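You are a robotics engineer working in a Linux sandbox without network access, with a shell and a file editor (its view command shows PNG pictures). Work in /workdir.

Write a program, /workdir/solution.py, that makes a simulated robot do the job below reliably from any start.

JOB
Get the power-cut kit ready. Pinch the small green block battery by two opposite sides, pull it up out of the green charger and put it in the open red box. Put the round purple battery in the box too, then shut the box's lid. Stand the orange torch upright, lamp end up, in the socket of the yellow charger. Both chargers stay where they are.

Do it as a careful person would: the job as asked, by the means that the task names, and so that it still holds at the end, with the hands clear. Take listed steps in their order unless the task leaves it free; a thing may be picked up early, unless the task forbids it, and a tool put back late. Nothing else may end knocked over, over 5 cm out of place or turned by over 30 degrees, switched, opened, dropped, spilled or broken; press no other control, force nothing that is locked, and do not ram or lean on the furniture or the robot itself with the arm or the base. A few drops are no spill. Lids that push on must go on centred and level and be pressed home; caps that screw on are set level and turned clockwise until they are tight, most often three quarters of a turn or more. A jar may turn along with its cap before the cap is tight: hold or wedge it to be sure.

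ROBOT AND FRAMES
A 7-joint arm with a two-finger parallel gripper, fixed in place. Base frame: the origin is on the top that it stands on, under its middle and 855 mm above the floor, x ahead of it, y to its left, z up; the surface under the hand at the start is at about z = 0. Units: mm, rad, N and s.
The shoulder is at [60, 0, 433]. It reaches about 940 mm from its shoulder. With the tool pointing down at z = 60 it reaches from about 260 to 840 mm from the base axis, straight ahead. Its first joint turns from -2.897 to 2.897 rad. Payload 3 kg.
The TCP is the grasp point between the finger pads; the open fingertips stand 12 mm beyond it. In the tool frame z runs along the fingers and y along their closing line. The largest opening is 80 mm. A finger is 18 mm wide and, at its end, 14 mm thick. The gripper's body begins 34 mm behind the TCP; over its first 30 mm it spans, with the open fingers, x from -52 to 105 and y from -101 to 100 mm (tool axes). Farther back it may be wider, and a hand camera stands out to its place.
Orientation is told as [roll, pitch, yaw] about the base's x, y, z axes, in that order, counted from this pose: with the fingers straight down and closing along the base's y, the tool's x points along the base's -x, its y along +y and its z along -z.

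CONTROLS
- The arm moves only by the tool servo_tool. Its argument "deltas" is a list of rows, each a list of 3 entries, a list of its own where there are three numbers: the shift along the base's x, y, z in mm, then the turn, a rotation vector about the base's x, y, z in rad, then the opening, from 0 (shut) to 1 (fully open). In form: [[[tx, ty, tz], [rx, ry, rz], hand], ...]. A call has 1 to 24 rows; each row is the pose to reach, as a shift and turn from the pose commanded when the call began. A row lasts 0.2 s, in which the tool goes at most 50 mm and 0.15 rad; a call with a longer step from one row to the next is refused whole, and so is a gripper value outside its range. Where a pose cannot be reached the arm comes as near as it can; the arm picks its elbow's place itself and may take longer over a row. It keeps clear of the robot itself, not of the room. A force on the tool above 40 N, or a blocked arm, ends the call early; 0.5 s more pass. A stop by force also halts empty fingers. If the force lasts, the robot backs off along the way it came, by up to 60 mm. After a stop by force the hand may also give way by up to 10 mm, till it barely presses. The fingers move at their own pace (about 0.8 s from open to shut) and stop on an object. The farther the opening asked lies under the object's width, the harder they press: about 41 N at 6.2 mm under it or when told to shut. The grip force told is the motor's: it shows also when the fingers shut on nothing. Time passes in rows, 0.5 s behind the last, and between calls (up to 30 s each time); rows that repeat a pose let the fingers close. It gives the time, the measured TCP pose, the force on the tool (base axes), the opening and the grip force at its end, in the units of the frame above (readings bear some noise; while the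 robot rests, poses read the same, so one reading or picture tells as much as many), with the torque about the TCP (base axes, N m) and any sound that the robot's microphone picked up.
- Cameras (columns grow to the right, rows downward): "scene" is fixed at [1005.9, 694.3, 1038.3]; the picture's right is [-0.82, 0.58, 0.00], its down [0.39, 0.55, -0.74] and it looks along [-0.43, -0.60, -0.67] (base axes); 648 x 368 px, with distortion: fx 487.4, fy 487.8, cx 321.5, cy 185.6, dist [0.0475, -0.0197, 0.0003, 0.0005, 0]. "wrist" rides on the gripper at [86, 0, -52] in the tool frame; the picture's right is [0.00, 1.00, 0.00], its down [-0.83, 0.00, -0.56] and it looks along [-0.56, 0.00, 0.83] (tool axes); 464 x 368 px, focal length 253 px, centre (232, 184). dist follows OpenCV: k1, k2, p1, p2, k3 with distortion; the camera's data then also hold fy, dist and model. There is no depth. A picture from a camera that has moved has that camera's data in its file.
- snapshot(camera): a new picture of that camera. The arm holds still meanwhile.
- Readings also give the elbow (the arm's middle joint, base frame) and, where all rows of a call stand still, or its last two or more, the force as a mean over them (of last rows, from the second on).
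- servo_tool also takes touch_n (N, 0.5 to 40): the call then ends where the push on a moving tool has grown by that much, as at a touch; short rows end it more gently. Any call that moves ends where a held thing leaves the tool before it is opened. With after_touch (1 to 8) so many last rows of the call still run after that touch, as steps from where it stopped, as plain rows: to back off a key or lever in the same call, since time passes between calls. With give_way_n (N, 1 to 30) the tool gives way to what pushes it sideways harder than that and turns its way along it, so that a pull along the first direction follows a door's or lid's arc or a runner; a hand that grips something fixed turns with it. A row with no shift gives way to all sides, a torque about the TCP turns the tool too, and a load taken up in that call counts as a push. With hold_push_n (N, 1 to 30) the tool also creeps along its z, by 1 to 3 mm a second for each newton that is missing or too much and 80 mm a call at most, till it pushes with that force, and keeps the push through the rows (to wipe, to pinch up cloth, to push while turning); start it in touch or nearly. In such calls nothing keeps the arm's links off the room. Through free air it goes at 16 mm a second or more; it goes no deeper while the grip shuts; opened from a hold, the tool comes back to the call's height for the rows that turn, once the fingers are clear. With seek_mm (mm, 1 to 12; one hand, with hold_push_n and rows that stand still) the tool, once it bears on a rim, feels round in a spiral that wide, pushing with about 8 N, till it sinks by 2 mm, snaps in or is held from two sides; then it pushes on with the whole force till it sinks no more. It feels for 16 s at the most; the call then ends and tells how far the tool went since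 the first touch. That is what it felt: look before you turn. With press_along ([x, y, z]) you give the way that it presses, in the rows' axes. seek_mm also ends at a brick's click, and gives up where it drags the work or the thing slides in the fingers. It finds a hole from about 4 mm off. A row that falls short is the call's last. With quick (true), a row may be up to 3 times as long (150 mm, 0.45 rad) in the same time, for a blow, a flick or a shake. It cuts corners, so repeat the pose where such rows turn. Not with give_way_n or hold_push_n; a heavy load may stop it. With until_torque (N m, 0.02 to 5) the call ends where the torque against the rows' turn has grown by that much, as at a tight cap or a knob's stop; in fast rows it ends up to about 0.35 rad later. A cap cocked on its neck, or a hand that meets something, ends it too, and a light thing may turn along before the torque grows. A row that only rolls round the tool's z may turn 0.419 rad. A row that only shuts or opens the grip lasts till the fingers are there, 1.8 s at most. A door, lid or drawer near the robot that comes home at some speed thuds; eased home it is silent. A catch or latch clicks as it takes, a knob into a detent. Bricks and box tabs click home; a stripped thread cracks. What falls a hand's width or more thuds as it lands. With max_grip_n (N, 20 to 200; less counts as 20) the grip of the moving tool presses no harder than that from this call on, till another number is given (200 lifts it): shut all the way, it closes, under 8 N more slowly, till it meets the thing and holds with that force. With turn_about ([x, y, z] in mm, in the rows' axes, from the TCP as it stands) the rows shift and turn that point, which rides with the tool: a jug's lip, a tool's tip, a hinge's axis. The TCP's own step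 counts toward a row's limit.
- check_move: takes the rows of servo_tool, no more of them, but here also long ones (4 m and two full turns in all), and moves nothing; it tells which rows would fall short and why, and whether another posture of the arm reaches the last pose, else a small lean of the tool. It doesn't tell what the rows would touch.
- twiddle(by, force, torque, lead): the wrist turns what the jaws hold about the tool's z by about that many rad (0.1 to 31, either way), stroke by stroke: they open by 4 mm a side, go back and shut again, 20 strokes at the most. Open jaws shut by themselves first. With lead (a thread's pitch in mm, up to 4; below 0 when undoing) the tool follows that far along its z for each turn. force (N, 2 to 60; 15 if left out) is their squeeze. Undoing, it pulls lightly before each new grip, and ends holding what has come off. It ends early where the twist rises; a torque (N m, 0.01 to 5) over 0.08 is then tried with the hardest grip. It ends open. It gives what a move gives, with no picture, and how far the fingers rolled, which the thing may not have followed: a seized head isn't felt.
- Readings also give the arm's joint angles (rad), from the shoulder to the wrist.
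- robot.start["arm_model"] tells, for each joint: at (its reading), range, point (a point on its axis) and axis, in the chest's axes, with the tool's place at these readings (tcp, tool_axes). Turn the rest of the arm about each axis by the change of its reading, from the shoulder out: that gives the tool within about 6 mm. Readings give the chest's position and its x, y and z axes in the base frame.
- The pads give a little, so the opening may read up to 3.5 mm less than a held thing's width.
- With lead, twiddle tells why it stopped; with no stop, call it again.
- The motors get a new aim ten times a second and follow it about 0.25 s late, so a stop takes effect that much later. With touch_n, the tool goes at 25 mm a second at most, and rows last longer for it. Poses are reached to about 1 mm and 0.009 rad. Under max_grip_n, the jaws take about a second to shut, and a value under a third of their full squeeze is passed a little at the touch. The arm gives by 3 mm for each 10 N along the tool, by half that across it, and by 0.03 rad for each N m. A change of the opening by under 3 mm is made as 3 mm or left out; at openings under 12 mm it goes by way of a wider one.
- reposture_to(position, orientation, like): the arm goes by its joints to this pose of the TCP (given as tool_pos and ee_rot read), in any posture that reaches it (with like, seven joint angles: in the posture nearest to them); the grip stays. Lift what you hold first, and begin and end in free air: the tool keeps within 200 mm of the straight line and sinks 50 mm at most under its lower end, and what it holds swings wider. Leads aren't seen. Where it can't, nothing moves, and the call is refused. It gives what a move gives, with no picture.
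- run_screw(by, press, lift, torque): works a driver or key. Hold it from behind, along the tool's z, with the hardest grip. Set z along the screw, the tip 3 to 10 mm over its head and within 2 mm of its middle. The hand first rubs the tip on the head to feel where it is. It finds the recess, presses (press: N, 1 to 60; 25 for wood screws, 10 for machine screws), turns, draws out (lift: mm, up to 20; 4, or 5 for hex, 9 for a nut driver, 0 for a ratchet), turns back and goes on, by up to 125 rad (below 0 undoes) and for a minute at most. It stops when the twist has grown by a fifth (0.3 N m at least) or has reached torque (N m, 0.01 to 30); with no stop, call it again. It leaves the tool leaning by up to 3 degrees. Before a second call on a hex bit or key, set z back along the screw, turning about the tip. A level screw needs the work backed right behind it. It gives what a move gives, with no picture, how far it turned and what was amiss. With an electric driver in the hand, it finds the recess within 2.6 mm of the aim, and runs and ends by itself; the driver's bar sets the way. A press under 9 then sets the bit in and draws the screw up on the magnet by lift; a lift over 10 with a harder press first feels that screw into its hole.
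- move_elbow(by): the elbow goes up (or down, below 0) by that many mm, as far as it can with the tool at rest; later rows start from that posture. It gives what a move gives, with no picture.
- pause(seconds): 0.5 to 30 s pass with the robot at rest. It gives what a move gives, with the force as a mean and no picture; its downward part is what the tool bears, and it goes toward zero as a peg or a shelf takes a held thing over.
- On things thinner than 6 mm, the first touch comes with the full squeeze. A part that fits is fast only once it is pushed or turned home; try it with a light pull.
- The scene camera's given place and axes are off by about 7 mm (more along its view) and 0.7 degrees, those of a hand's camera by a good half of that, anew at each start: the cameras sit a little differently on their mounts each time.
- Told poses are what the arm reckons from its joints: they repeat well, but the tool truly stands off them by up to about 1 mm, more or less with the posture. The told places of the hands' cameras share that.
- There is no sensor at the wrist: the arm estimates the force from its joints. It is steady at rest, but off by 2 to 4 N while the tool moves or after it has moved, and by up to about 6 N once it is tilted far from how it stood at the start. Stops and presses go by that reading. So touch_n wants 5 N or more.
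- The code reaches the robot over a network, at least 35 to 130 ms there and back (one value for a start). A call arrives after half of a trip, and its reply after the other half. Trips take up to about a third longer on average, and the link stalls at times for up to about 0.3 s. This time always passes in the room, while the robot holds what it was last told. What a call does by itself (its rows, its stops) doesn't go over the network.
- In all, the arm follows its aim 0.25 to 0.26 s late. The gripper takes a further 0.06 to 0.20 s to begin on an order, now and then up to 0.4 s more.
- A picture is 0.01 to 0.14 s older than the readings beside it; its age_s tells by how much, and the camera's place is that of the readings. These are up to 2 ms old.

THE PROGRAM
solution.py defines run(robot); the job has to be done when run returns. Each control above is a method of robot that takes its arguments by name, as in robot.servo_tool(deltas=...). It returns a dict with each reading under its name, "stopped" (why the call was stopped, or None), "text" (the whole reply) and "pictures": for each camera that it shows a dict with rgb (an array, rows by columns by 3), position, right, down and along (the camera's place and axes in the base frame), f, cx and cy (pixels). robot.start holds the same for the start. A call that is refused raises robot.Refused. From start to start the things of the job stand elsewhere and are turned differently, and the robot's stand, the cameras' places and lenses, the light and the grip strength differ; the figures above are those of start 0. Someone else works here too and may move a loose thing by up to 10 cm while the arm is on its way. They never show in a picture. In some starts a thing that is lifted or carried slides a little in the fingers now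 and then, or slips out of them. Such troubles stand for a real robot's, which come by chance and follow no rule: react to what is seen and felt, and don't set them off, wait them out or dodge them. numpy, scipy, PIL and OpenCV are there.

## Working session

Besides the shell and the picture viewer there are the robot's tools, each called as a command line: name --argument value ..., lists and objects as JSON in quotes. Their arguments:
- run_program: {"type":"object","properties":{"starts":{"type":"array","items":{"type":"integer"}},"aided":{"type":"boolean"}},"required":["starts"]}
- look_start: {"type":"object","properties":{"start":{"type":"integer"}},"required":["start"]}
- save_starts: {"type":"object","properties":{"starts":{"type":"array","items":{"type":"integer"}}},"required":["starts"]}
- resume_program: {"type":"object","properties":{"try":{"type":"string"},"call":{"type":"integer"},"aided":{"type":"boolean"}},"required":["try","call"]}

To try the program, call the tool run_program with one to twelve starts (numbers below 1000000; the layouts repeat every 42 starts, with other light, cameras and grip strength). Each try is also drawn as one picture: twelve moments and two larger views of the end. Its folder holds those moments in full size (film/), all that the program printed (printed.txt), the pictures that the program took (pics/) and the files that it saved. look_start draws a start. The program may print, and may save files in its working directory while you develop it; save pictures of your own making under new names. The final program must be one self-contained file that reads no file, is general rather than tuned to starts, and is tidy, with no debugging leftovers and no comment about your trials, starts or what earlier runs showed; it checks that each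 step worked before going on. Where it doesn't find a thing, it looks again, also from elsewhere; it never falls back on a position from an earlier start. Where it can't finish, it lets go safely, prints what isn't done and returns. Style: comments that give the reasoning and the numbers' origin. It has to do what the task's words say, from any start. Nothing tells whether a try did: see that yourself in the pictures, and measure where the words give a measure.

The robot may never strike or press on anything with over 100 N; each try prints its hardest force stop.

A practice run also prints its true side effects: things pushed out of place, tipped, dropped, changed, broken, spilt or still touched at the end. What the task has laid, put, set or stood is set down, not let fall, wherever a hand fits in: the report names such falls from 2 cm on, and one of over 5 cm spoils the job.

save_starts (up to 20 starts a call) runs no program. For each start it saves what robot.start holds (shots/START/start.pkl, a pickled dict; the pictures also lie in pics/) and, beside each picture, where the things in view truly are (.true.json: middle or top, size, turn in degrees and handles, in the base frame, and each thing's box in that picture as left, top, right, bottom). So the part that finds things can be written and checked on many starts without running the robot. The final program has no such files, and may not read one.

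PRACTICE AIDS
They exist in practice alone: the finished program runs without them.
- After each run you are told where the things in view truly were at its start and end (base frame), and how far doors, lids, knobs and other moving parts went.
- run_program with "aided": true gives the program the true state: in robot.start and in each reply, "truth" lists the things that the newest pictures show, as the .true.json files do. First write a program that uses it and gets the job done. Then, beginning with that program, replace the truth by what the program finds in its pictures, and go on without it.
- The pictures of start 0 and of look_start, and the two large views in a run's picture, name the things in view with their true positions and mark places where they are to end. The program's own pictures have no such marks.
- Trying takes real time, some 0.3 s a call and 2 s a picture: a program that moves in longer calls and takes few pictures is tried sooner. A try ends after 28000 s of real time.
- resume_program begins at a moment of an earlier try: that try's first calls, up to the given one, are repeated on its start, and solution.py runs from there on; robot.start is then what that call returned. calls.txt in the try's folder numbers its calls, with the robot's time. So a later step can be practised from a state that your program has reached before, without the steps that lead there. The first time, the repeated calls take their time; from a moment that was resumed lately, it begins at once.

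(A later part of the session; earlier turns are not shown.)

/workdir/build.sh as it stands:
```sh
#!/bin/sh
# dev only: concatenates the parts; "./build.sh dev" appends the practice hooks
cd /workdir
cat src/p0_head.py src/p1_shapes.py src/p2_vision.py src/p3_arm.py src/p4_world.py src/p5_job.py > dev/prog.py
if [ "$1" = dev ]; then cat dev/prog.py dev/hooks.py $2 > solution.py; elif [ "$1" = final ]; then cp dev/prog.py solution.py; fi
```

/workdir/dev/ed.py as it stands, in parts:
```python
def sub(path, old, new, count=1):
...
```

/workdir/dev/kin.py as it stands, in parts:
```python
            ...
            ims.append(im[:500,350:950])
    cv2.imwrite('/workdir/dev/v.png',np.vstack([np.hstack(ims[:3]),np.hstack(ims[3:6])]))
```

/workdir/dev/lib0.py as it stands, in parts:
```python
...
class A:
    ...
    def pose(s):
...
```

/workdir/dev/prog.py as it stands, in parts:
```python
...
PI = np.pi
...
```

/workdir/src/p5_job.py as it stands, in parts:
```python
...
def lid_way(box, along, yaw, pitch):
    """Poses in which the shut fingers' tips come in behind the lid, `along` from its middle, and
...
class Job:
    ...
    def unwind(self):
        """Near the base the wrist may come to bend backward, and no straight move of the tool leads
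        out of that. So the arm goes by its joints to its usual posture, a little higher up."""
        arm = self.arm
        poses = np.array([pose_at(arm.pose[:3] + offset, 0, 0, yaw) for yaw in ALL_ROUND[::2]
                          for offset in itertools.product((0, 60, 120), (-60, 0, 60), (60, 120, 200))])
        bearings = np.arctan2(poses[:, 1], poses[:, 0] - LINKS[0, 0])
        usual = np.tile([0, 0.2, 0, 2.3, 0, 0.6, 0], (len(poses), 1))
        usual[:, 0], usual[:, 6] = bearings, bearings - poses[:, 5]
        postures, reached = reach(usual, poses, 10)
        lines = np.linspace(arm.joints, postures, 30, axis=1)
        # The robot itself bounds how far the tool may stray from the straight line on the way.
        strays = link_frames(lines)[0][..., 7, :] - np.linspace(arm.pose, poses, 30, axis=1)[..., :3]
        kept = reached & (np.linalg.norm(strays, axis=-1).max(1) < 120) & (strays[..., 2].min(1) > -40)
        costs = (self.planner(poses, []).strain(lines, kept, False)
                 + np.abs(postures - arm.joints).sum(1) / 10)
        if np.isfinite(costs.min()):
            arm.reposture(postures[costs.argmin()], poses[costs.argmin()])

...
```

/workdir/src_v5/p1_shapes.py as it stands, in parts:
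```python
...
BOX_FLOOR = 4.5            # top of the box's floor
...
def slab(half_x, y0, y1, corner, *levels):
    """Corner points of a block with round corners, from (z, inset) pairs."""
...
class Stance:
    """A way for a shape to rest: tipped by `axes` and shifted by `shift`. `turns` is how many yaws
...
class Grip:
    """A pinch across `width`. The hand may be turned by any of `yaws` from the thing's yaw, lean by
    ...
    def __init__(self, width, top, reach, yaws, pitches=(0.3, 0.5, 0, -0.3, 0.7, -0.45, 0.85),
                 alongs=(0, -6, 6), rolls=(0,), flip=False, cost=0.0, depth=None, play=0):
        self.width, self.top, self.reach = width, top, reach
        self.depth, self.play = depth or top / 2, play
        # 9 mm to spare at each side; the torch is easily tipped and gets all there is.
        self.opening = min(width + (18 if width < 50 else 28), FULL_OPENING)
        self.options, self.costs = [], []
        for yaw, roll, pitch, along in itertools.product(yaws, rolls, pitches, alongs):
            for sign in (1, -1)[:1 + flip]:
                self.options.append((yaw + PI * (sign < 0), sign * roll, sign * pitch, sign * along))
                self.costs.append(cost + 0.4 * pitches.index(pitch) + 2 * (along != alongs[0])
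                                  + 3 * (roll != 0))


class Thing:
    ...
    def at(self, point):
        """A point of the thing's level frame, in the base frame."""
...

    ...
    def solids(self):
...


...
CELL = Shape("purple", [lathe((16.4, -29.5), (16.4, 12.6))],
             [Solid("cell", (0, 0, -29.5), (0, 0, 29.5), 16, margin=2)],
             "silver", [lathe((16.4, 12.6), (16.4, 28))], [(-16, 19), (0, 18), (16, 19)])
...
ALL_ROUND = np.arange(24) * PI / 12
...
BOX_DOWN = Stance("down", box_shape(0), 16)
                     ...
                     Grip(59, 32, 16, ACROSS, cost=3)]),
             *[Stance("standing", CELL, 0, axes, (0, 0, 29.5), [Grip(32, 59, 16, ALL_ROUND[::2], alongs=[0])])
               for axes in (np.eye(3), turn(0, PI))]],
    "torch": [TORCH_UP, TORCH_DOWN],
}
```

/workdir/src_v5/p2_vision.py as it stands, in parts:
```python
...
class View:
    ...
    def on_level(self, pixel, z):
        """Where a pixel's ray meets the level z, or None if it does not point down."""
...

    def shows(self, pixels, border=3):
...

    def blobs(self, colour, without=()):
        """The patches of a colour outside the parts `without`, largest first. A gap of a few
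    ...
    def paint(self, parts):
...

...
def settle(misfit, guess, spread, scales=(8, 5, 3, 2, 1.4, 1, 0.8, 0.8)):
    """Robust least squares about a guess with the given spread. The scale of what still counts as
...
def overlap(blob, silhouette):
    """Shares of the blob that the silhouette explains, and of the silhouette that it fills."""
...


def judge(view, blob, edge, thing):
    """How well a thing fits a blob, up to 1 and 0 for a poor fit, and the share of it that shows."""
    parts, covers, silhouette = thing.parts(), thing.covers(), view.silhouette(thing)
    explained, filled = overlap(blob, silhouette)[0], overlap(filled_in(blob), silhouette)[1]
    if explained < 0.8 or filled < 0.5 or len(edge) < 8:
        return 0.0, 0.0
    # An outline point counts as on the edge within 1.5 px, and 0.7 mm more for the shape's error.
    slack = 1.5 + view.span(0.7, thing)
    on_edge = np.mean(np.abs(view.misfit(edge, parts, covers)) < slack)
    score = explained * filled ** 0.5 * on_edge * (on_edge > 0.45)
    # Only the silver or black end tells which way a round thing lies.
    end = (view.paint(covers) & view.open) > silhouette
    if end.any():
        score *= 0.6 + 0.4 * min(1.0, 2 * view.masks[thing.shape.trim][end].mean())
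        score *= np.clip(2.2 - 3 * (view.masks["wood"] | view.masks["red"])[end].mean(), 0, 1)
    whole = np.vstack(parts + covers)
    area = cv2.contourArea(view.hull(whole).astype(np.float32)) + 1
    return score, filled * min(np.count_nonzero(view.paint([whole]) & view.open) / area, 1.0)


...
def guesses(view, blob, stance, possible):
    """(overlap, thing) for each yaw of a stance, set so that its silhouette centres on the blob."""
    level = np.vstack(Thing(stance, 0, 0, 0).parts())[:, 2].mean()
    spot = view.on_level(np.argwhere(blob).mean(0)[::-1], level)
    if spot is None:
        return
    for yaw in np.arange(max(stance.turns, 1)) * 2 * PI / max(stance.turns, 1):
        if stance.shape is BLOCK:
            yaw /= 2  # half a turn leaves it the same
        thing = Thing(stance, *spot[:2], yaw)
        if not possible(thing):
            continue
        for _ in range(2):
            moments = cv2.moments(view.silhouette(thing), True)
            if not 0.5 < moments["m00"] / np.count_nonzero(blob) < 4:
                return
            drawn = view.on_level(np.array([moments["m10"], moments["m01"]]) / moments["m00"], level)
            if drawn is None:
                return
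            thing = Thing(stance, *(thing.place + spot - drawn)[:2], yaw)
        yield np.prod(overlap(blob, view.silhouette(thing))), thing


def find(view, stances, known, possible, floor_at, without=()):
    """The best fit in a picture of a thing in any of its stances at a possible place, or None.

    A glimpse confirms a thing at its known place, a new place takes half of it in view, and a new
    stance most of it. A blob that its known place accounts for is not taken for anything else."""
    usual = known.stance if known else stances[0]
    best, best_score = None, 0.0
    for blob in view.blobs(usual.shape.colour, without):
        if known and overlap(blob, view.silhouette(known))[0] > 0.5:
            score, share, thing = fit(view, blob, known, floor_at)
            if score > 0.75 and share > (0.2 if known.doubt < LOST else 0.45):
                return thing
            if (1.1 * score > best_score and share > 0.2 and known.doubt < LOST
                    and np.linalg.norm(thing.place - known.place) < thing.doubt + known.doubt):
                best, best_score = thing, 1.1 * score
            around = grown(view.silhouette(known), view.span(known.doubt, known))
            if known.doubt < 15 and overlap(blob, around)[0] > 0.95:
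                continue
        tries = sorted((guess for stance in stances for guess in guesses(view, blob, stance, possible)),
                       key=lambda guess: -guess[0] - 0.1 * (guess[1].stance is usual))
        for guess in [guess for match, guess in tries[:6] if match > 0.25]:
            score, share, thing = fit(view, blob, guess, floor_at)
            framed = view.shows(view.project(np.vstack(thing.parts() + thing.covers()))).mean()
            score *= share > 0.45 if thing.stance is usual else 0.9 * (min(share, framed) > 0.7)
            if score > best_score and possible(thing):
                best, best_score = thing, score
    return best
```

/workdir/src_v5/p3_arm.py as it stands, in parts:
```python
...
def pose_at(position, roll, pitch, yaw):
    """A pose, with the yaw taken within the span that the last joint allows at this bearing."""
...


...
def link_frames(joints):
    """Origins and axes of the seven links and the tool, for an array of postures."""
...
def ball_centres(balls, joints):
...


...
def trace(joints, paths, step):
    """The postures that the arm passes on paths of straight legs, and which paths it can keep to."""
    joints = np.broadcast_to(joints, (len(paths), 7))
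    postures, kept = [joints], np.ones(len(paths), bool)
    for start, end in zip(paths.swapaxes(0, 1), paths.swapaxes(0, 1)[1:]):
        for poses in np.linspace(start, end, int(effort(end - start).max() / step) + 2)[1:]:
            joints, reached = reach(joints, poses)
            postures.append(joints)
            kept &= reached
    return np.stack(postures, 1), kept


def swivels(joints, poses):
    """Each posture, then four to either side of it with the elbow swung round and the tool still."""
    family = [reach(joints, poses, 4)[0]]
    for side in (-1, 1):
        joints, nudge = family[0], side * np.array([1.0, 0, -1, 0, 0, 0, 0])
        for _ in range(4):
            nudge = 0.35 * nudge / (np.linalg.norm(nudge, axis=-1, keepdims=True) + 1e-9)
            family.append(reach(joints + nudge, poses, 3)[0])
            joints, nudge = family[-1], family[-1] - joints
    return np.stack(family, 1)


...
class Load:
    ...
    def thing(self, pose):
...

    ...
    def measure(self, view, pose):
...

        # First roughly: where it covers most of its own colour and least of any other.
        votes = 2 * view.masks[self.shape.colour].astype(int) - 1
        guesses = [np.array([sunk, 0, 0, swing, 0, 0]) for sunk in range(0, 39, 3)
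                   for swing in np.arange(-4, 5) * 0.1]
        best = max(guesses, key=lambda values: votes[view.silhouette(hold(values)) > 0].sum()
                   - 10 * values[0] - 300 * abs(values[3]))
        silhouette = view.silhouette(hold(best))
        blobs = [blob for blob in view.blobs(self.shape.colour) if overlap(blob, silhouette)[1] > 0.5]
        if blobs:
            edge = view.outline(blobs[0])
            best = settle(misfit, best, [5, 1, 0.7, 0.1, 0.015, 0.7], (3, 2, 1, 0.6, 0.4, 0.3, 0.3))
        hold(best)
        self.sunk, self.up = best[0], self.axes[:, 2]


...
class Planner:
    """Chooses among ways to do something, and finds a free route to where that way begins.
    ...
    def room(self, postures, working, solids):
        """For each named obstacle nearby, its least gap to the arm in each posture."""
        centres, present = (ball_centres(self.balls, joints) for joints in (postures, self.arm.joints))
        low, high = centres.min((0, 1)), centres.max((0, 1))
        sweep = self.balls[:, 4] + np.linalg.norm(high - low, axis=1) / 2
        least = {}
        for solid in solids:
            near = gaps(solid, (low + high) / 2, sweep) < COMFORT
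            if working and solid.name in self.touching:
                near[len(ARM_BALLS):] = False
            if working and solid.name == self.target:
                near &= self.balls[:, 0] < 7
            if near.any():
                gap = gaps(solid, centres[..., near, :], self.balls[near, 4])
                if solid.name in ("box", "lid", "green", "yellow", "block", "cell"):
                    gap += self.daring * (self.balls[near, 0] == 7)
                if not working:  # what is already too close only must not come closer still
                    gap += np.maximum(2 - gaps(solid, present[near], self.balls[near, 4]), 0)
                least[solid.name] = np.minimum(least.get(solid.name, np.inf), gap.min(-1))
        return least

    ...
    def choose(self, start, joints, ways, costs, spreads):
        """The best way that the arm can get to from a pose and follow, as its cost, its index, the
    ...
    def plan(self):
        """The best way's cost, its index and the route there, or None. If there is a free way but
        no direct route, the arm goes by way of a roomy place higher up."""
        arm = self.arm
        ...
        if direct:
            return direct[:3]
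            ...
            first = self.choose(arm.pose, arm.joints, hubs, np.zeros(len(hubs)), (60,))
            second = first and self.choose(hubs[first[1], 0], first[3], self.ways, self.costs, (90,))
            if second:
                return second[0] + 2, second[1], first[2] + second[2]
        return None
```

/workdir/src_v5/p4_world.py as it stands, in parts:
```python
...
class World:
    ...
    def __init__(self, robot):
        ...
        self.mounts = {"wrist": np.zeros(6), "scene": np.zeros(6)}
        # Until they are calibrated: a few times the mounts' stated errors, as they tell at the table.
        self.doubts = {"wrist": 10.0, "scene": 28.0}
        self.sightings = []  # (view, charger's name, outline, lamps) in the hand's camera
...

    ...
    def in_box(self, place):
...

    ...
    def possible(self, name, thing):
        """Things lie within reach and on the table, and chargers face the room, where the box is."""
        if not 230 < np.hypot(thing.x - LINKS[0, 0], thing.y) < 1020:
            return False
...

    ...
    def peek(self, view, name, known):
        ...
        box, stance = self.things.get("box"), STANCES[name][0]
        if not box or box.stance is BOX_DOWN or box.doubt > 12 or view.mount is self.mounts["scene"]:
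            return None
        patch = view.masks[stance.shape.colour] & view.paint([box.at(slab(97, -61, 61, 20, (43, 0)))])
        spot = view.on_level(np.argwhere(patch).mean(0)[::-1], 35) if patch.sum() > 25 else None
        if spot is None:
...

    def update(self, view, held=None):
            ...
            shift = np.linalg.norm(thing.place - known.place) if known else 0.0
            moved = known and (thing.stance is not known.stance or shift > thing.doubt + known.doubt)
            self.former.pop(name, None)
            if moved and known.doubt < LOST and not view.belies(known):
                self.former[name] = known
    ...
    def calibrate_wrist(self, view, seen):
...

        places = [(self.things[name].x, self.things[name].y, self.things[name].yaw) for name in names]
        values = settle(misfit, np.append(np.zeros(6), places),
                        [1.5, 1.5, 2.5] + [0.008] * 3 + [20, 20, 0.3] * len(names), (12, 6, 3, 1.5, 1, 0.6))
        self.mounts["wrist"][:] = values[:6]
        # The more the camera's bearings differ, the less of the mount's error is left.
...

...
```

```bash
cd /workdir; tail -n +301 src/p5_job.py; cat dev/hooks.py; cat dev/fall.sh
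```

```text
        """Opens the fingers round the resting load and draws them straight up."""
        arm, load = self.arm, self.arm.load
        across = load.thing(arm.pose).axes @ load.stance.axes[0]
        yaw = np.arctan2(across[1], across[0]) if load.stance.turns else 0.0
        place = load.thing(arm.pose).origin - placed(load.stance.shift, 0, 0, yaw)
        self.world.things[load.name] = Thing(load.stance, *place[:2], yaw, floor, 4)
        self.fallen.pop(load.name, None)
        arm.set_fingers(load.letting_go)
        arm.go(shifted(arm.pose, RETREAT), 14)

    def set_aside(self, no_way=None):
        """Sets the load down on a roomy spot nearby, well within the table's edges. If it has been
        in the way, the spot is one where it no longer is."""
        world, arm, load = self.world, self.arm, self.arm.load
        spots = world.room.at([(x, y, 0) for x in range(-150, 281, 43) for y in range(-20, 301, 40)])
        room = np.min([gaps(solid, spots + 20 * UP, 0) for solid in world.solids()
                       if solid.name != "table"], 0)
        costs = (np.linalg.norm(spots - load.foot(arm.pose), axis=1) / 150
                 + 4 * np.maximum(1 - room / 130, 0)
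                 + np.maximum(np.linalg.norm(spots, axis=1) - 700, 0) / 40)
        best = [k for k in np.argsort(costs) if room[k] > 35 and not world.in_box(spots[k])]
        if no_way:
            for k in best:
                aside = Thing(load.stance, *spots[k, :2], 0, doubt=6)
                costs[k] += min(no_way.strain_among(world.solids(torch=aside)), 20)
        best = sorted(best, key=lambda k: costs[k])[:12]
        yaws = ALL_ROUND[::2]
        if load.stance is TORCH_DOWN:
            # The arm can right it best if it lies across the line from the base, and not as it lay.
            bearing = np.arctan2(spots[best[0], 1], spots[best[0], 0])
            yaws = [yaw for yaw in bearing + np.outer([-1, 1], [1.3, 1.6, 1.9]).ravel()
                    if abs(wrap(yaw - arm.pose[5])) > 0.8]
        rest = self.hold_over(spots[best], costs[best], 18, yaws)
        if not self.lower(rest, 24):
            arm.go(shifted(arm.pose, 30 * UP))
            raise Setback(f"the {load.name} met something above the table")
        self.release(0.0)
        self.observe()

    def drag_planner(self, side):
        ways = [drag_way(self.world.things["box"], side, yaw) for yaw in ALONG + ACROSS]
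        return self.planner(ways, [0, 0, 2, 2], 50, touching=("box",))

    def draw_box(self, side):
        """Draws the box along the table toward one of its sides."""
        world, arm, box = self.world, self.arm, self.world.things["box"]
        planner = self.drag_planner(side)
        way = planner.ways[self.travel(planner)[1]]
        self.check_box(box)
        if not arm.feel(way[1], 9):
            self.box_drawn += turn(2, box.yaw) @ side * BOX_SHIFT
            arm.feel(way[2], 14)
            arm.go(shifted(arm.pose, turn(2, box.yaw) @ side * -8), 8)
        arm.go(shifted(arm.pose, (way[0][2] - arm.pose[2]) * UP), 14)
        world.things["box"] = Thing(box.stance, *box.at(BOX_SHIFT * side)[:2], box.yaw, doubt=15)
        self.locate("box")

    def make_room(self, no_way):
        """Takes the torch out of the way or, failing that, draws the box a little aside. A load
        is put down first, and so gets a new grip as well."""
        world, arm, box = self.world, self.arm, self.world.things["box"]
        target = no_way.planners[0].target
        torch_blocks = (target != "torch" and "torch" in world.things
                        and np.isfinite(no_way.strain_among(world.solids(torch=None))))
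        if arm.load:
            torch_blocks = torch_blocks and np.isinf(no_way.strain_among(world.solids()))
            self.set_aside()
        if torch_blocks:
            self.pick("torch")
            return self.set_aside(no_way)
        if target and box.stance is not BOX_DOWN and not world.in_box(no_way.planners[0].ways[0, 1]):
            sides = [heading(k * PI / 2) for k in range(4)]
            costs = [self.cost_of_drawing(box, side, no_way) for side in sides]
            for k in np.argsort(costs):
                if np.isfinite(costs[k]) and self.drag_planner(sides[k]).plan():
                    return self.draw_box(sides[k])
        self.daring = min(self.daring + 4, 12)
        self.locate(target if target in STANCES else "box", afresh=True)

    def cost_of_drawing(self, box, side, no_way):
        """The strain that is left with the box drawn to a side, if it may go there."""
        world, drawn = self.world, Thing(box.stance, *box.at(BOX_SHIFT * side)[:2], box.yaw)
        body, lid = drawn.parts()
        if (np.linalg.norm(self.box_drawn + drawn.place - box.place) > BOX_SHIFT + 1
                or not world.on_table(body, 20) or any(
                    gaps(solid, np.vstack([body, lid]), 0).min() < 0
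                    for solid in world.solids(box=None) if solid.name not in ("table", "block"))):
            return np.inf
        if no_way.planners[0].target == "lid":
            return (self.lid_planner(drawn).plan() or [np.inf])[0]
        return min(no_way.strain_among(world.solids(box=drawn)),
                   no_way.strain_among(world.solids(box=drawn, torch=None)) + 5)

    def lid_planner(self, box):
        """The hand tips the lid straight from above or, too near the base for that, leaning over
        the box or out to one side."""
        options = list(itertools.product((0, -36, 36, -72, 72), ALL_ROUND[::2], [0.0]))
        options += [(along, yaw, -lean * np.sin(yaw))
                    for along in (0, -36, 36) for yaw in ACROSS for lean in (0.2, 0.4)]
        options += [(72 * np.cos(yaw), yaw, pitch) for yaw in ALONG for pitch in (0.3, 0.6, 0.9, 1.2)]
        return Planner(self.arm, self.world.solids(box=box),
                       [lid_way(box, *option) for option in options],
                       [abs(along) / 72 + abs(pitch) for along, _, pitch in options], 0, target="lid")

    def check_box(self, planned):
        box = self.world.things["box"]
        if (box.doubt > 14 or np.linalg.norm(box.place - planned.place)
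                + 100 * abs(wrap(box.yaw - planned.yaw)) > 12):
            raise Setback("the box stands elsewhere than planned")

    def needs_setting_down(self, name):
        """What has fallen into its place from a height is set down anew, if the hand gets at it."""
        return self.fallen.get(name, 0) > self.world.things[name].origin[2] + 44 and self.daring < 12

    # The steps

    def stow(self, name):
        """Puts a battery into the box."""
        world, arm = self.world, self.arm
        if not arm.load:
            if world.in_box(world.things[name].place) and not self.needs_setting_down(name):
                return
            self.pick(name)
        box = world.things["box"]
        if box.stance is BOX_DOWN:
            self.locate("box")
            raise Setback("the box is not open")
        spots = np.array(list(itertools.product((-66, -33, 0, 33, 66), (-36, -12, 15), [BOX_FLOOR])))
        # The block goes toward an end, to leave the hand room for the round battery.
        costs = -np.abs(spots[:, 0]) / 40 * (name == "block")
        rest = self.hold_over(box.at(spots), costs, 47, box.yaw + ALL_ROUND[::2])  # 8 over the rim
        self.check_box(box)
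        # Unseen, the battery may hang up to 25 mm lower in the fingers; the rim is 38 higher.
        if not self.lower(rest, 28):
            arm.go(shifted(rest, RETREAT))
            world.things["box"] = box.lost()
            raise Setback(f"the {name} met something above the box's floor")
        self.release(BOX_FLOOR)
        if not world.in_box(self.locate(name).place):
            raise Setback(f"the {name} is not in the box")

    def shut_lid(self):
        """Tips the lid over, and presses it home."""
        world, arm = self.world, self.arm
        world.watched = ["box", "yellow", "torch"]
        box = self.locate("box")
        if box.stance is not BOX_DOWN:
            planner = self.lid_planner(box)
            way = planner.ways[self.travel(planner)[1]]
            self.observe()
            self.check_box(box)
            if arm.feel(way[1], 9):
                arm.go(way[0])
                raise Setback("the fingers met something behind the lid")
            arm.send(np.concatenate([np.linspace(a, b, 4)[1:] for a, b in zip(way[1:], way[2:])]))
            arm.go(shifted(arm.pose, 50 * UP))
            world.things["box"] = Thing(BOX_DOWN, box.x, box.y, box.yaw, doubt=10)
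            box = self.locate("box")
            if box.stance is not BOX_DOWN:
                raise Setback("the lid has not come down")
        for name in ("block", "cell"):
            world.things.pop(name, None)
        # It rests on its catch, 5 mm high at the place where it is pressed, until it clicks home.
        shut = box.at(HINGE + [0, -120, LID_TOP + 12])
        ways = [[pose_at(shut + z * UP, 0, 0, yaw) for z in (30, 0)] for yaw in ALL_ROUND[::2]]
        above, home = ways[self.travel(self.planner(ways, np.zeros(len(ways)), 0, target="lid"))[1]]
        for force in (8, 16, 28, 38):
            touched = arm.go(shifted(home, -(3 + 0.3 * force) * UP), 2, touch_n=force)
            done = "click" in str(arm.reply.get("heard")) or (
                touched and abs(arm.pose[2] - home[2]) < 2)
            if done or not touched:
                break
        arm.go(above)
        if not done:
            raise Setback("the lid has not clicked shut")

    def charge_torch(self):
        """Stands the torch in the yellow charger's socket."""
        world, arm = self.world, self.arm
        if not arm.load:
            if self.torch_is_home() and not self.needs_setting_down("torch"):
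                return
            self.locate("yellow")
            self.pick("torch")
        if arm.load.taken_lying:
            self.set_aside()
            raise Setback("the torch has to be taken anew")
        charger = world.things["yellow"]
        rest = self.hold_over([charger.at(SOCKET_FLOOR * UP)], [0], 32, ALL_ROUND,
                              ("table", "yellow"))
        now = world.things["yellow"]
        if now.doubt > 14 or np.linalg.norm(now.place - charger.place) > 8:
            raise Setback("the yellow charger stands elsewhere than planned")
        rest = shifted(rest, now.place - charger.place)
        # The socket leaves 2.5 mm to each side, and the foot's bevel guides it in from 2 more.
        for aside in [np.zeros(3)] + [4 * heading(angle) for angle in ALL_ROUND[::4]]:
            if self.lower(shifted(rest, aside), 12):
                break
            arm.go(shifted(arm.pose, 10 * UP), 6)
        else:
            self.set_aside()
            raise Setback("the torch does not go into the socket")
        self.release(SOCKET_FLOOR)
        if not self.torch_is_home():
            raise Setback("the torch does not stand in the socket")

    def torch_is_home(self):
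        """Whether it stands in the socket; where it seems to, a look has to confirm it."""
        def seated(torch):
            return torch.stance is TORCH_UP and torch.floor == SOCKET_FLOOR

        return seated(self.world.things["torch"]) and seated(self.locate("torch"))

    def withdraw(self):
        """Takes the hand well clear, with a last look at the box."""
        if self.locate("box").stance is not BOX_DOWN:
            raise Setback("the lid is not down")

    # Going through them

    def see_through(self, aim, step, needs=None):
        """Attempts a step until it has worked, and tells whether it has."""
        no_way, attempts, self.daring = None, 24, 0.0
        while attempts > 0:
            try:
                if self.world.surveyed:
                    self.take_stock(needs)
                if no_way:
                    blocked, no_way = no_way, None
                    self.make_room(blocked)
                    self.take_stock(needs)
                step()
                return True
            except Setback as setback:
                print(f"{aim}: {setback}")
                attempts -= setback.attempts
                no_way = setback if isinstance(setback, NoWay) else None
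        return False

    def let_go(self):
        """Sets a load down, on a free spot or else right below, and lifts the hand clear."""
        arm = self.arm
        for put_down in (self.set_aside, self.set_down_here):
            try:
                if arm.load:
                    put_down()
            except Setback as setback:
                print(f"letting go: {setback}")

    def set_down_here(self):
        arm = self.arm
        self.lower(shifted(arm.pose, -arm.load.foot(arm.pose)[2] * UP), 0)
        self.release(0.0)


def run(robot):
    job = Job(robot)
    steps = [("finding the chargers", job.survey),
             ("the block battery in the box", lambda: job.stow("block"), "block"),
             ("the round battery in the box", lambda: job.stow("cell"), "cell"),
             ("the lid shut", job.shut_lid),
             ("the torch in its charger", job.charge_torch, "torch"),
             ("the hand clear", job.withdraw)]
    for number, step in enumerate(steps):
        if not job.see_through(*step):
            job.let_go()
            print("Not done:", ", ".join(aim for aim, *_ in steps[number:]))
            return
    print("Done.")


# ======================= dev hooks (never in the final file) =======================
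import pickle, time, traceback, builtins
_F = []
def print(*a, **k):
    t = ' '.join(map(str, a)); _F.append(t)
    if not t.startswith('  '): builtins.print(t)
_LOG = []
_TRUTH = {}
_T0 = time.process_time()
def _truth(reply):
    for t in reply.get('truth', []) or []:
        r = np.radians
        n = t['name']
        new = None
        if n == 'charged spare battery': new = ('block', (*t['centre'], r(t['yaw']) + PI, t.get('tilt')))
        if n == 'battery charger':
            c = np.array(t['centre'], float); y = r(t['yaw']) + PI
            c = c - 17 * heading(y + PI / 2); new = ('green', (*c, y, 0))
        if n == 'torch charger cradle': new = ('yellow', (*t['top'], r(t['yaw']) + PI, 0))
        if n == 'orange torch': new = ('torch', (*t['centre'], 0, t.get('tilt')))
        if n == 'torch battery': new = ('cell', (*t['centre'], r(t['yaw']) + PI / 2, t.get('tilt')))
        if n == 'lunch box': new = ('box', (*t['centre'], r(t['yaw']), t.get('tilt')))
        if new:
            old = _TRUTH.get(new[0])
            if old and np.hypot(old[0] - new[1][0], old[1] - new[1][1]) > 3:
                print(f'      TRUE {new[0]} now {np.round(new[1][:3])} tilt {new[1][4]} (was {np.round(old[:3])})')
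            _TRUTH[new[0]] = new[1]
class _Spy:
    def __init__(s, r):
        s.r = r; s.start = r.start; s.Refused = r.Refused; s.n = 0; _truth(r.start); _LOG.append(('start', r.start))
    def reposture_to(s, **k): return s.servo_tool(f='reposture_to', **k)
    def servo_tool(s, f='servo_tool', **k):
        rep = getattr(s.r, f)(**k); s.n += 1; _LOG.append(('servo', {a: b for a, b in rep.items() if a != 'text'}, k))
        extra = {a: b for a, b in rep.items() if ('lean' in a or a == 'heard' or 'press of' in a)}
        print(f"   [{s.n}]{'S' * (f[0] == 'r')} t{rep['clock']:.0f} {np.round(rep['tool_pos']).astype(int)} {np.round(rep['ee_rot'],2)} q{np.round(rep['joint angles'],1)} w{rep['gripper_width']} F{np.round(rep['wrist_force'])}", (rep['stopped'] or '')[-45:], extra or '')
        return rep
    def snapshot(s, **k):
        rep = s.r.snapshot(**k); s.n += 1; _LOG.append(('snap', rep, k)); _truth(rep); return rep
    def __getattr__(s, a):
        return getattr(s.r, a)
def _err(name, t):
    if name not in _TRUTH: return f'{name}({t.x:.0f},{t.y:.0f},{np.degrees(t.yaw):.0f}) d{t.doubt:.0f} {t.stance.name}'
    T = _TRUTH[name]; c = t.origin + (86 * t.axes[:, 2] if name == 'torch' else 0)
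    return f'{name}({c[0]-T[0]:.1f},{c[1]-T[1]:.1f},{np.degrees(wrap(t.yaw-T[3])):.0f}) d{t.doubt:.0f}' + ('' if t.stance is STANCES[name][0] else ' ' + t.stance.name)
_upd = World.update
def _update(s, view, held=None):
    seen = _upd(s, view, held)
    cam = 'wrist' if view.mount is s.mounts['wrist'] else 'scene'
    if _LOG[-1][0] == 'snap': _LOG[-1][1]['cal'] = (view.mount.copy(), view.doubt, dict(_TRUTH)); _LOG[-1][1]['open'] = np.packbits(view.open)
    print(f'   [{s.robot.n}] {cam}:', '; '.join(_err(n, t) for n, t in seen.items()))
    if cam == 'wrist' and any(x[0] is view for x in s.sightings):
        print('        cal', np.round(view.mount[:3], 1), np.round(np.degrees(view.mount[3:]), 2), [(x[1][0], x[3] is not None) for x in s.sightings if x[0] is view], '; '.join(_err(n, s.things[n]) for n in CHARGERS if n in s.things))
    return seen
World.update = _update
_ml = Load.measure
def _measure(load, view, pose):
    _ml(load, view, pose); r = load.sunk; t = load.thing(pose)
    if load.name != 'torch': return
    _LOG[-1][1]['load'] = (load.name, load.taken, load.stance is TORCH_UP, pose.copy(), view.mount.copy())
    c = t.origin + 86 * t.axes[:, 2] * (load.name == 'torch')
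    print(f'        load sunk {r:.1f} axis', np.round(t.axes[:, 2], 3), 'centre', np.round(c, 1), 'true', _TRUTH.get(load.name))
    return r
Load.measure = _measure
_bel = View.belies
def _belies(v, t):
    r = _bel(v, t)
    if r: print('        BELIES', t.shape.colour, np.round(t.place))
    return r
View.belies = _belies
_run = run
def run(robot):
    try:
        _run(_Spy(robot))
    except Exception:
        print(traceback.format_exc())
    print('cpu', round(time.process_time() - _T0))
    open('trace.txt', 'w').write('\n'.join(_F))
    pickle.dump(_LOG, open('log.pkl', 'wb'))
export OMP_NUM_THREADS=1 OPENBLAS_NUM_THREADS=1
(python ${1:-fake.py} $(seq 0 20) > f1.txt 2>&1 &  python ${1:-fake.py} $(seq 21 41) > f2.txt 2>&1; wait); cat f1.txt f2.txt | cut -c1-${W:-170}
```

```bash
cd /workdir; ./build.sh; awk 'length>100 {print FILENAME": "FNR": "length}' src/*.py; python -m pyflakes dev/prog.py 2>&1 | head; cd dev; (time sh fall.sh) 2>&1 | tail -60
```

```text
src/p1_shapes.py: 82: 101
src/p1_shapes.py: 204: 110
src/p2_vision.py: 228: 101
src/p2_vision.py: 281: 101
src/p2_vision.py: 306: 104
src/p3_arm.py: 98: 101
src/p3_arm.py: 110: 101
src/p3_arm.py: 220: 102
src/p3_arm.py: 321: 103
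src/p3_arm.py: 456: 101
src/p4_world.py: 15: 102
src/p4_world.py: 45: 101
src/p4_world.py: 82: 101
src/p4_world.py: 84: 102
src/p4_world.py: 106: 101
src/p4_world.py: 162: 102
src/p4_world.py: 164: 108
src/p5_job.py: 105: 103
src/p5_job.py: 112: 101
src/p5_job.py: 113: 103
src/p5_job.py: 315: 101
src/p5_job.py: 371: 101
src/p5_job.py: 400: 102
src/p5_job.py: 403: 102
src/p5_job.py: 413: 101
src/p5_job.py: 428: 101
python3.13: No module named pyflakes
Still running in the background as job /tmp/bash_jobs.1000/0b9d6be75ae8 (pid 3114).
```

```bash
cd /workdir; cat dev/ed.py; cat > /tmp/wrap.py <<'EOF'
import sys; sys.path.insert(0,'/workdir/dev')
from ed import sub
S='/workdir/src/'
sub(S+'p1_shapes.py','''                self.options.append((yaw + PI * (sign < 0), sign * roll, sign * pitch, sign * along))
''','''                self.options.append((yaw + PI * (sign < 0), *sign * np.array([roll, pitch, along])))
''',1)
sub(S+'p1_shapes.py','''             *[Stance("standing", CELL, 0, axes, (0, 0, 29.5), [Grip(32, 59, 16, ALL_ROUND[::2], alongs=[0])])
''','''             *[Stance("standing", CELL, 0, axes, (0, 0, 29.5),
                      [Grip(32, 59, 16, ALL_ROUND[::2], alongs=[0])])
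''',1)
sub(S+'p2_vision.py','''"""How well a thing fits a blob, up to 1 and 0 for a poor fit, and the share of it that shows."""''',
 '''"""How well a thing fits a blob, from 0 to 1, and the share of the thing that shows."""''',1)
sub(S+'p2_vision.py','''            drawn = view.on_level(np.array([moments["m10"], moments["m01"]]) / moments["m00"], level)
''','''            middle = np.array([moments["m10"], moments["m01"]]) / moments["m00"]
            drawn = view.on_level(middle, level)
''',1)
sub(S+'p2_vision.py','''        tries = sorted((guess for stance in stances for guess in guesses(view, blob, stance, possible)),
                       key=lambda guess: -guess[0] - 0.1 * (guess[1].stance is usual))
''','''        tries = [guess for stance in stances for guess in guesses(view, blob, stance, possible)]
        tries.sort(key=lambda guess: -guess[0] - 0.1 * (guess[1].stance is usual))
''',1)
sub(S+'p3_arm.py','''"""The postures that the arm passes on paths of straight legs, and which paths it can keep to."""''',
 '''"""The postures that the arm passes on paths of straight legs, and which it can keep to."""''',1)
sub(S+'p3_arm.py','''"""Each posture, then four to either side of it with the elbow swung round and the tool still."""''',
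 '''"""Each posture, then four to either side with the elbow swung round and the tool still."""''',1)
sub(S+'p3_arm.py','''        blobs = [blob for blob in view.blobs(self.shape.colour) if overlap(blob, silhouette)[1] > 0.5]
''','''        blobs = [blob for blob in view.blobs(self.shape.colour)
                 if overlap(blob, silhouette)[1] > 0.5]
''',1)
sub(S+'p3_arm.py','''        centres, present = (ball_centres(self.balls, joints) for joints in (postures, self.arm.joints))
''','''        centres = ball_centres(self.balls, postures)
        present = ball_centres(self.balls, self.arm.joints)
''',1)
sub(S+'p3_arm.py','''            second = first and self.choose(hubs[first[1], 0], first[3], self.ways, self.costs, (90,))
''','''            second = first and self.choose(hubs[first[1], 0], first[3],
                                           self.ways, self.costs, (90,))
''',1)
sub(S+'p4_world.py','''        # Until they are calibrated: a few times the mounts' stated errors, as they tell at the table.
''','''        # Until they are calibrated: twice or so what the mounts' stated errors make at the table.
''',1)
sub(S+'p4_world.py','''        """Things lie within reach and on the table, and chargers face the room, where the box is."""
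''','''        """Things lie within reach and on the table, and the chargers face the box's side of it."""
''',1)
sub(S+'p4_world.py','''        if not box or box.stance is BOX_DOWN or box.doubt > 12 or view.mount is self.mounts["scene"]:
            return None
        patch = view.masks[stance.shape.colour] & view.paint([box.at(slab(97, -61, 61, 20, (43, 0)))])
''','''        if view.mount is self.mounts["scene"] or not box:
            return None
        if box.stance is BOX_DOWN or box.doubt > 12:
            return None
        mouth = box.at(slab(97, -61, 61, 20, (43, 0)))
        patch = view.masks[stance.shape.colour] & view.paint([mouth])
''',1)
sub(S+'p4_world.py','''            moved = known and (thing.stance is not known.stance or shift > thing.doubt + known.doubt)
''','''            moved = known and (thing.stance is not known.stance
                               or shift > thing.doubt + known.doubt)
''',1)
sub(S+'p4_world.py','''        places = [(self.things[name].x, self.things[name].y, self.things[name].yaw) for name in names]
        values = settle(misfit, np.append(np.zeros(6), places),
                        [1.5, 1.5, 2.5] + [0.008] * 3 + [20, 20, 0.3] * len(names), (12, 6, 3, 1.5, 1, 0.6))
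''','''        places = [(thing.x, thing.y, thing.yaw) for thing in map(self.things.get, names)]
        spread = [1.5, 1.5, 2.5] + [0.008] * 3 + [20, 20, 0.3] * len(names)
        values = settle(misfit, np.append(np.zeros(6), places), spread, (12, 6, 3, 1.5, 1, 0.6))
''',1)
sub(S+'p5_job.py','''        poses = np.array([pose_at(arm.pose[:3] + offset, 0, 0, yaw) for yaw in ALL_ROUND[::2]
                          for offset in itertools.product((0, 60, 120), (-60, 0, 60), (60, 120, 200))])
''','''        offsets = list(itertools.product((0, 60, 120), (-60, 0, 60), (60, 120, 200)))
        poses = np.array([pose_at(arm.pose[:3] + offset, 0, 0, yaw)
                          for yaw in ALL_ROUND[::2] for offset in offsets])
''',1)
sub(S+'p5_job.py','''        strays = link_frames(lines)[0][..., 7, :] - np.linspace(arm.pose, poses, 30, axis=1)[..., :3]
        kept = reached & (np.linalg.norm(strays, axis=-1).max(1) < 120) & (strays[..., 2].min(1) > -40)
''','''        straight = np.linspace(arm.pose[:3], poses[:, :3], 30, axis=1)
        strays = link_frames(lines)[0][..., 7, :] - straight
        kept = reached & ((np.linalg.norm(strays, axis=-1) < 120) & (strays[..., 2] > -40)).all(1)
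''',1)
sub(S+'p5_job.py','''        spots = world.room.at([(x, y, 0) for x in range(-150, 281, 43) for y in range(-20, 301, 40)])
''','''        spots = world.room.at([(x, y, 0) for x in range(-150, 281, 43)
                               for y in range(-20, 301, 40)])
''',1)
sub(S+'p5_job.py','''        if target and box.stance is not BOX_DOWN and not world.in_box(no_way.planners[0].ways[0, 1]):
''','''        inside = target and world.in_box(no_way.planners[0].ways[0, 1])
        if target and box.stance is not BOX_DOWN and not inside:
''',1)
sub(S+'p5_job.py','''        options += [(72 * np.cos(yaw), yaw, pitch) for yaw in ALONG for pitch in (0.3, 0.6, 0.9, 1.2)]
        return Planner(self.arm, self.world.solids(box=box),
                       [lid_way(box, *option) for option in options],
                       [abs(along) / 72 + abs(pitch) for along, _, pitch in options], 0, target="lid")
''','''        options += [(72 * np.cos(yaw), yaw, pitch)
                    for yaw in ALONG for pitch in (0.3, 0.6, 0.9, 1.2)]
        ways = [lid_way(box, *option) for option in options]
        costs = [abs(along) / 72 + abs(pitch) for along, _, pitch in options]
        return Planner(self.arm, self.world.solids(box=box), ways, costs, 0, target="lid")
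''',1)
sub(S+'p5_job.py','''        return self.fallen.get(name, 0) > self.world.things[name].origin[2] + 44 and self.daring < 12
''','''        fall = self.fallen.get(name, 0) - self.world.things[name].origin[2]
        return fall > 44 and self.daring < 12
''',1)
sub(S+'p5_job.py','''        spots = np.array(list(itertools.product((-66, -33, 0, 33, 66), (-36, -12, 15), [BOX_FLOOR])))
''','''        spots = np.array([(x, y, BOX_FLOOR) for x in range(-66, 67, 33) for y in (-36, -12, 15)])
''',1)
EOF
python /tmp/wrap.py; awk 'length>100 {print FILENAME": "FNR": "length}' src/*.py
```

```text
def sub(path, old, new, count=1):
    path='/workdir/'+path
    s=open(path).read(); assert old in s,(path,old[:70]); open(path,'w').write(s.replace(old,new,count))
src/p1_shapes.py: 82: 101
src/p1_shapes.py: 204: 110
src/p2_vision.py: 228: 101
src/p2_vision.py: 281: 101
src/p2_vision.py: 306: 104
src/p3_arm.py: 98: 101
src/p3_arm.py: 110: 101
src/p3_arm.py: 220: 102
src/p3_arm.py: 321: 103
src/p3_arm.py: 456: 101
src/p4_world.py: 15: 102
src/p4_world.py: 45: 101
src/p4_world.py: 82: 101
src/p4_world.py: 84: 102
src/p4_world.py: 106: 101
src/p4_world.py: 162: 102
src/p4_world.py: 164: 108
src/p5_job.py: 105: 103
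src/p5_job.py: 112: 101
src/p5_job.py: 113: 103
src/p5_job.py: 315: 101
src/p5_job.py: 371: 101
src/p5_job.py: 400: 102
src/p5_job.py: 403: 102
src/p5_job.py: 413: 101
src/p5_job.py: 428: 101Traceback (most recent call last):
  File "/tmp/wrap.py", line 4, in <module>
    sub(S+'p1_shapes.py','''                self.options.append((yaw + PI * (sign < 0), sign * roll, sign * pitch, sign * along))
    ~~~^^^^^^^^^^^^^^^^^^^^^^^^^^^^^^^^^^^^^^^^^^^^^^^^^^^^^^^^^^^^^^^^^^^^^^^^^^^^^^^^^^^^^^^^^^^^^^^^^^^^^^^^^^^^^^^^^^^^^^^^^^
    ''','''                self.options.append((yaw + PI * (sign < 0), *sign * np.array([roll, pitch, along])))
    ^^^^^^^^^^^^^^^^^^^^^^^^^^^^^^^^^^^^^^^^^^^^^^^^^^^^^^^^^^^^^^^^^^^^^^^^^^^^^^^^^^^^^^^^^^^^^^^^^^^^^^^^^^^
    ''',1)
    ^^^^^^
  File "/workdir/dev/ed.py", line 3, in sub
    s=open(path).read(); assert old in s,(path,old[:70]); open(path,'w').write(s.replace(old,new,count))
      ~~~~^^^^^^
FileNotFoundError: [Errno 2] No such file or directory: '/workdir//workdir/src/p1_shapes.py'
```

```bash
cd /workdir; cat /tmp/bash_jobs.1000/0b9d6be75ae8/stdout | tail -52; sed -i "s#S='/workdir/src/'#S='src/'#" /tmp/wrap.py; python /tmp/wrap.py; awk 'length>100 {print FILENAME": "FNR": "length}' src/*.py
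```

```text
src/p5_job.py: 371: 101
src/p5_job.py: 400: 102
src/p5_job.py: 403: 102
src/p5_job.py: 413: 101
src/p5_job.py: 428: 101
python3.13: No module named pyflakes
0 OK  159s 119c 46p sw4 dev12 cpu16 [252. 116.]   
1 OK  151s 114c 46p sw2 dev7 cpu19 [483. 146.]   
2 OK  156s 113c 46p sw3 dev9 cpu21 [380. 146.]   
3 OK  153s 113c 48p sw2 dev5 cpu23 [273. 146.]   
4 OK  187s 125c 46p sw5 dev13 cpu21 [338. 131.]   
5 OK  186s 119c 46p sw1 dev6 cpu30 [358. 146.]   
6 OK  164s 119c 46p sw1 dev2 cpu19 [285. 146.]   
7 OK  166s 118c 48p sw3 dev7 cpu23 [313. 202.]   
8 OK  199s 131c 48p sw4 dev147 cpu30 [423. 276.] [('unreached', 53)] ['draw[-0. -1.]'] NOWAY
9 OK  163s 119c 48p sw2 dev1 cpu33 [418. 146.]   
10 OK  178s 123c 46p sw1 dev4 cpu19 [225. 134.]   
11 OK  154s 111c 46p sw1 dev5 cpu22 [362. 146.]   
12 OK  175s 119c 46p sw4 dev12 cpu32 [324. 146.]   
13 OK  170s 121c 46p sw2 dev1 cpu21 [432. 146.]   
14 OK  171s 115c 46p sw2 dev5 cpu24 [434. 146.]   
15 OK  171s 123c 46p sw4 dev13 cpu19 [450. 146.]   
16 OK  164s 119c 46p sw2 dev17 cpu19 [435. 146.]   
17 OK  150s 109c 46p sw1 dev5 cpu19 [357. 146.]   
18 OK  172s 118c 46p sw4 dev9 cpu34 [368. 146.]   
19 OK  147s 108c 46p sw1 dev5 cpu19 [286. 146.]   
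20 OK  172s 118c 46p sw4 dev8 cpu23 [295. 146.]   
21 OK  161s 117c 48p sw0 dev0 cpu19 [420. 146.]   
22 OK  175s 121c 46p sw1 dev2 cpu28 [317. 206.]   
23 OK  170s 115c 46p sw3 dev22 cpu21 [439. 146.]   
24 OK  159s 115c 46p sw3 dev10 cpu24 [310. 200.]   
25 OK  146s 108c 46p sw0 dev0 cpu20 [271. 146.]   
26 OK  200s 145c 56p sw6 dev12 cpu27 [701. 166.]  ['aside:torch'] NOWAY
27 OK  144s 112c 48p sw2 dev0 cpu22 [316. 204.]   
28 OK  156s 115c 46p sw1 dev1 cpu30 [458. 146.]   
29 OK  206s 140c 54p sw2 dev2 cpu28 [501. 174.]  ['aside:torch'] NOWAY
30 OK  214s 148c 56p sw3 dev15 cpu40 [486. 146.] [('unreached', 103), ('unreached', 52)] ['aside:cell'] NOWAY
31 OK  184s 123c 46p sw4 dev9 cpu56 [298. 146.]   
32 OK  187s 123c 46p sw6 dev147 cpu35 [413. 146.]   
33 OK  192s 139c 54p sw4 dev14 cpu39 [705. 146.]  ['aside:torch'] NOWAY
34 OK  156s 112c 46p sw1 dev5 cpu20 [418. 146.]   
35 OK  181s 126c 48p sw4 dev10 cpu21 [401. 146.]   
36 OK  164s 115c 46p sw3 dev15 cpu26 [464. 146.]   
37 OK  181s 133c 54p sw0 dev0 cpu28 [720. 348.]  ['aside:torch'] NOWAY
38 OK  201s 126c 46p sw6 dev147 cpu61 [458. 146.]   
39 OK  191s 137c 54p sw4 dev17 cpu26 [718. 146.]  ['aside:torch'] NOWAY
40 OK  156s 112c 48p sw1 dev1 cpu21 [359. 146.]   
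41 OK  152s 111c 46p sw2 dev7 cpu21 [489. 146.]   

real	10m17.832s
user	17m43.422s
sys	0m17.635s
```

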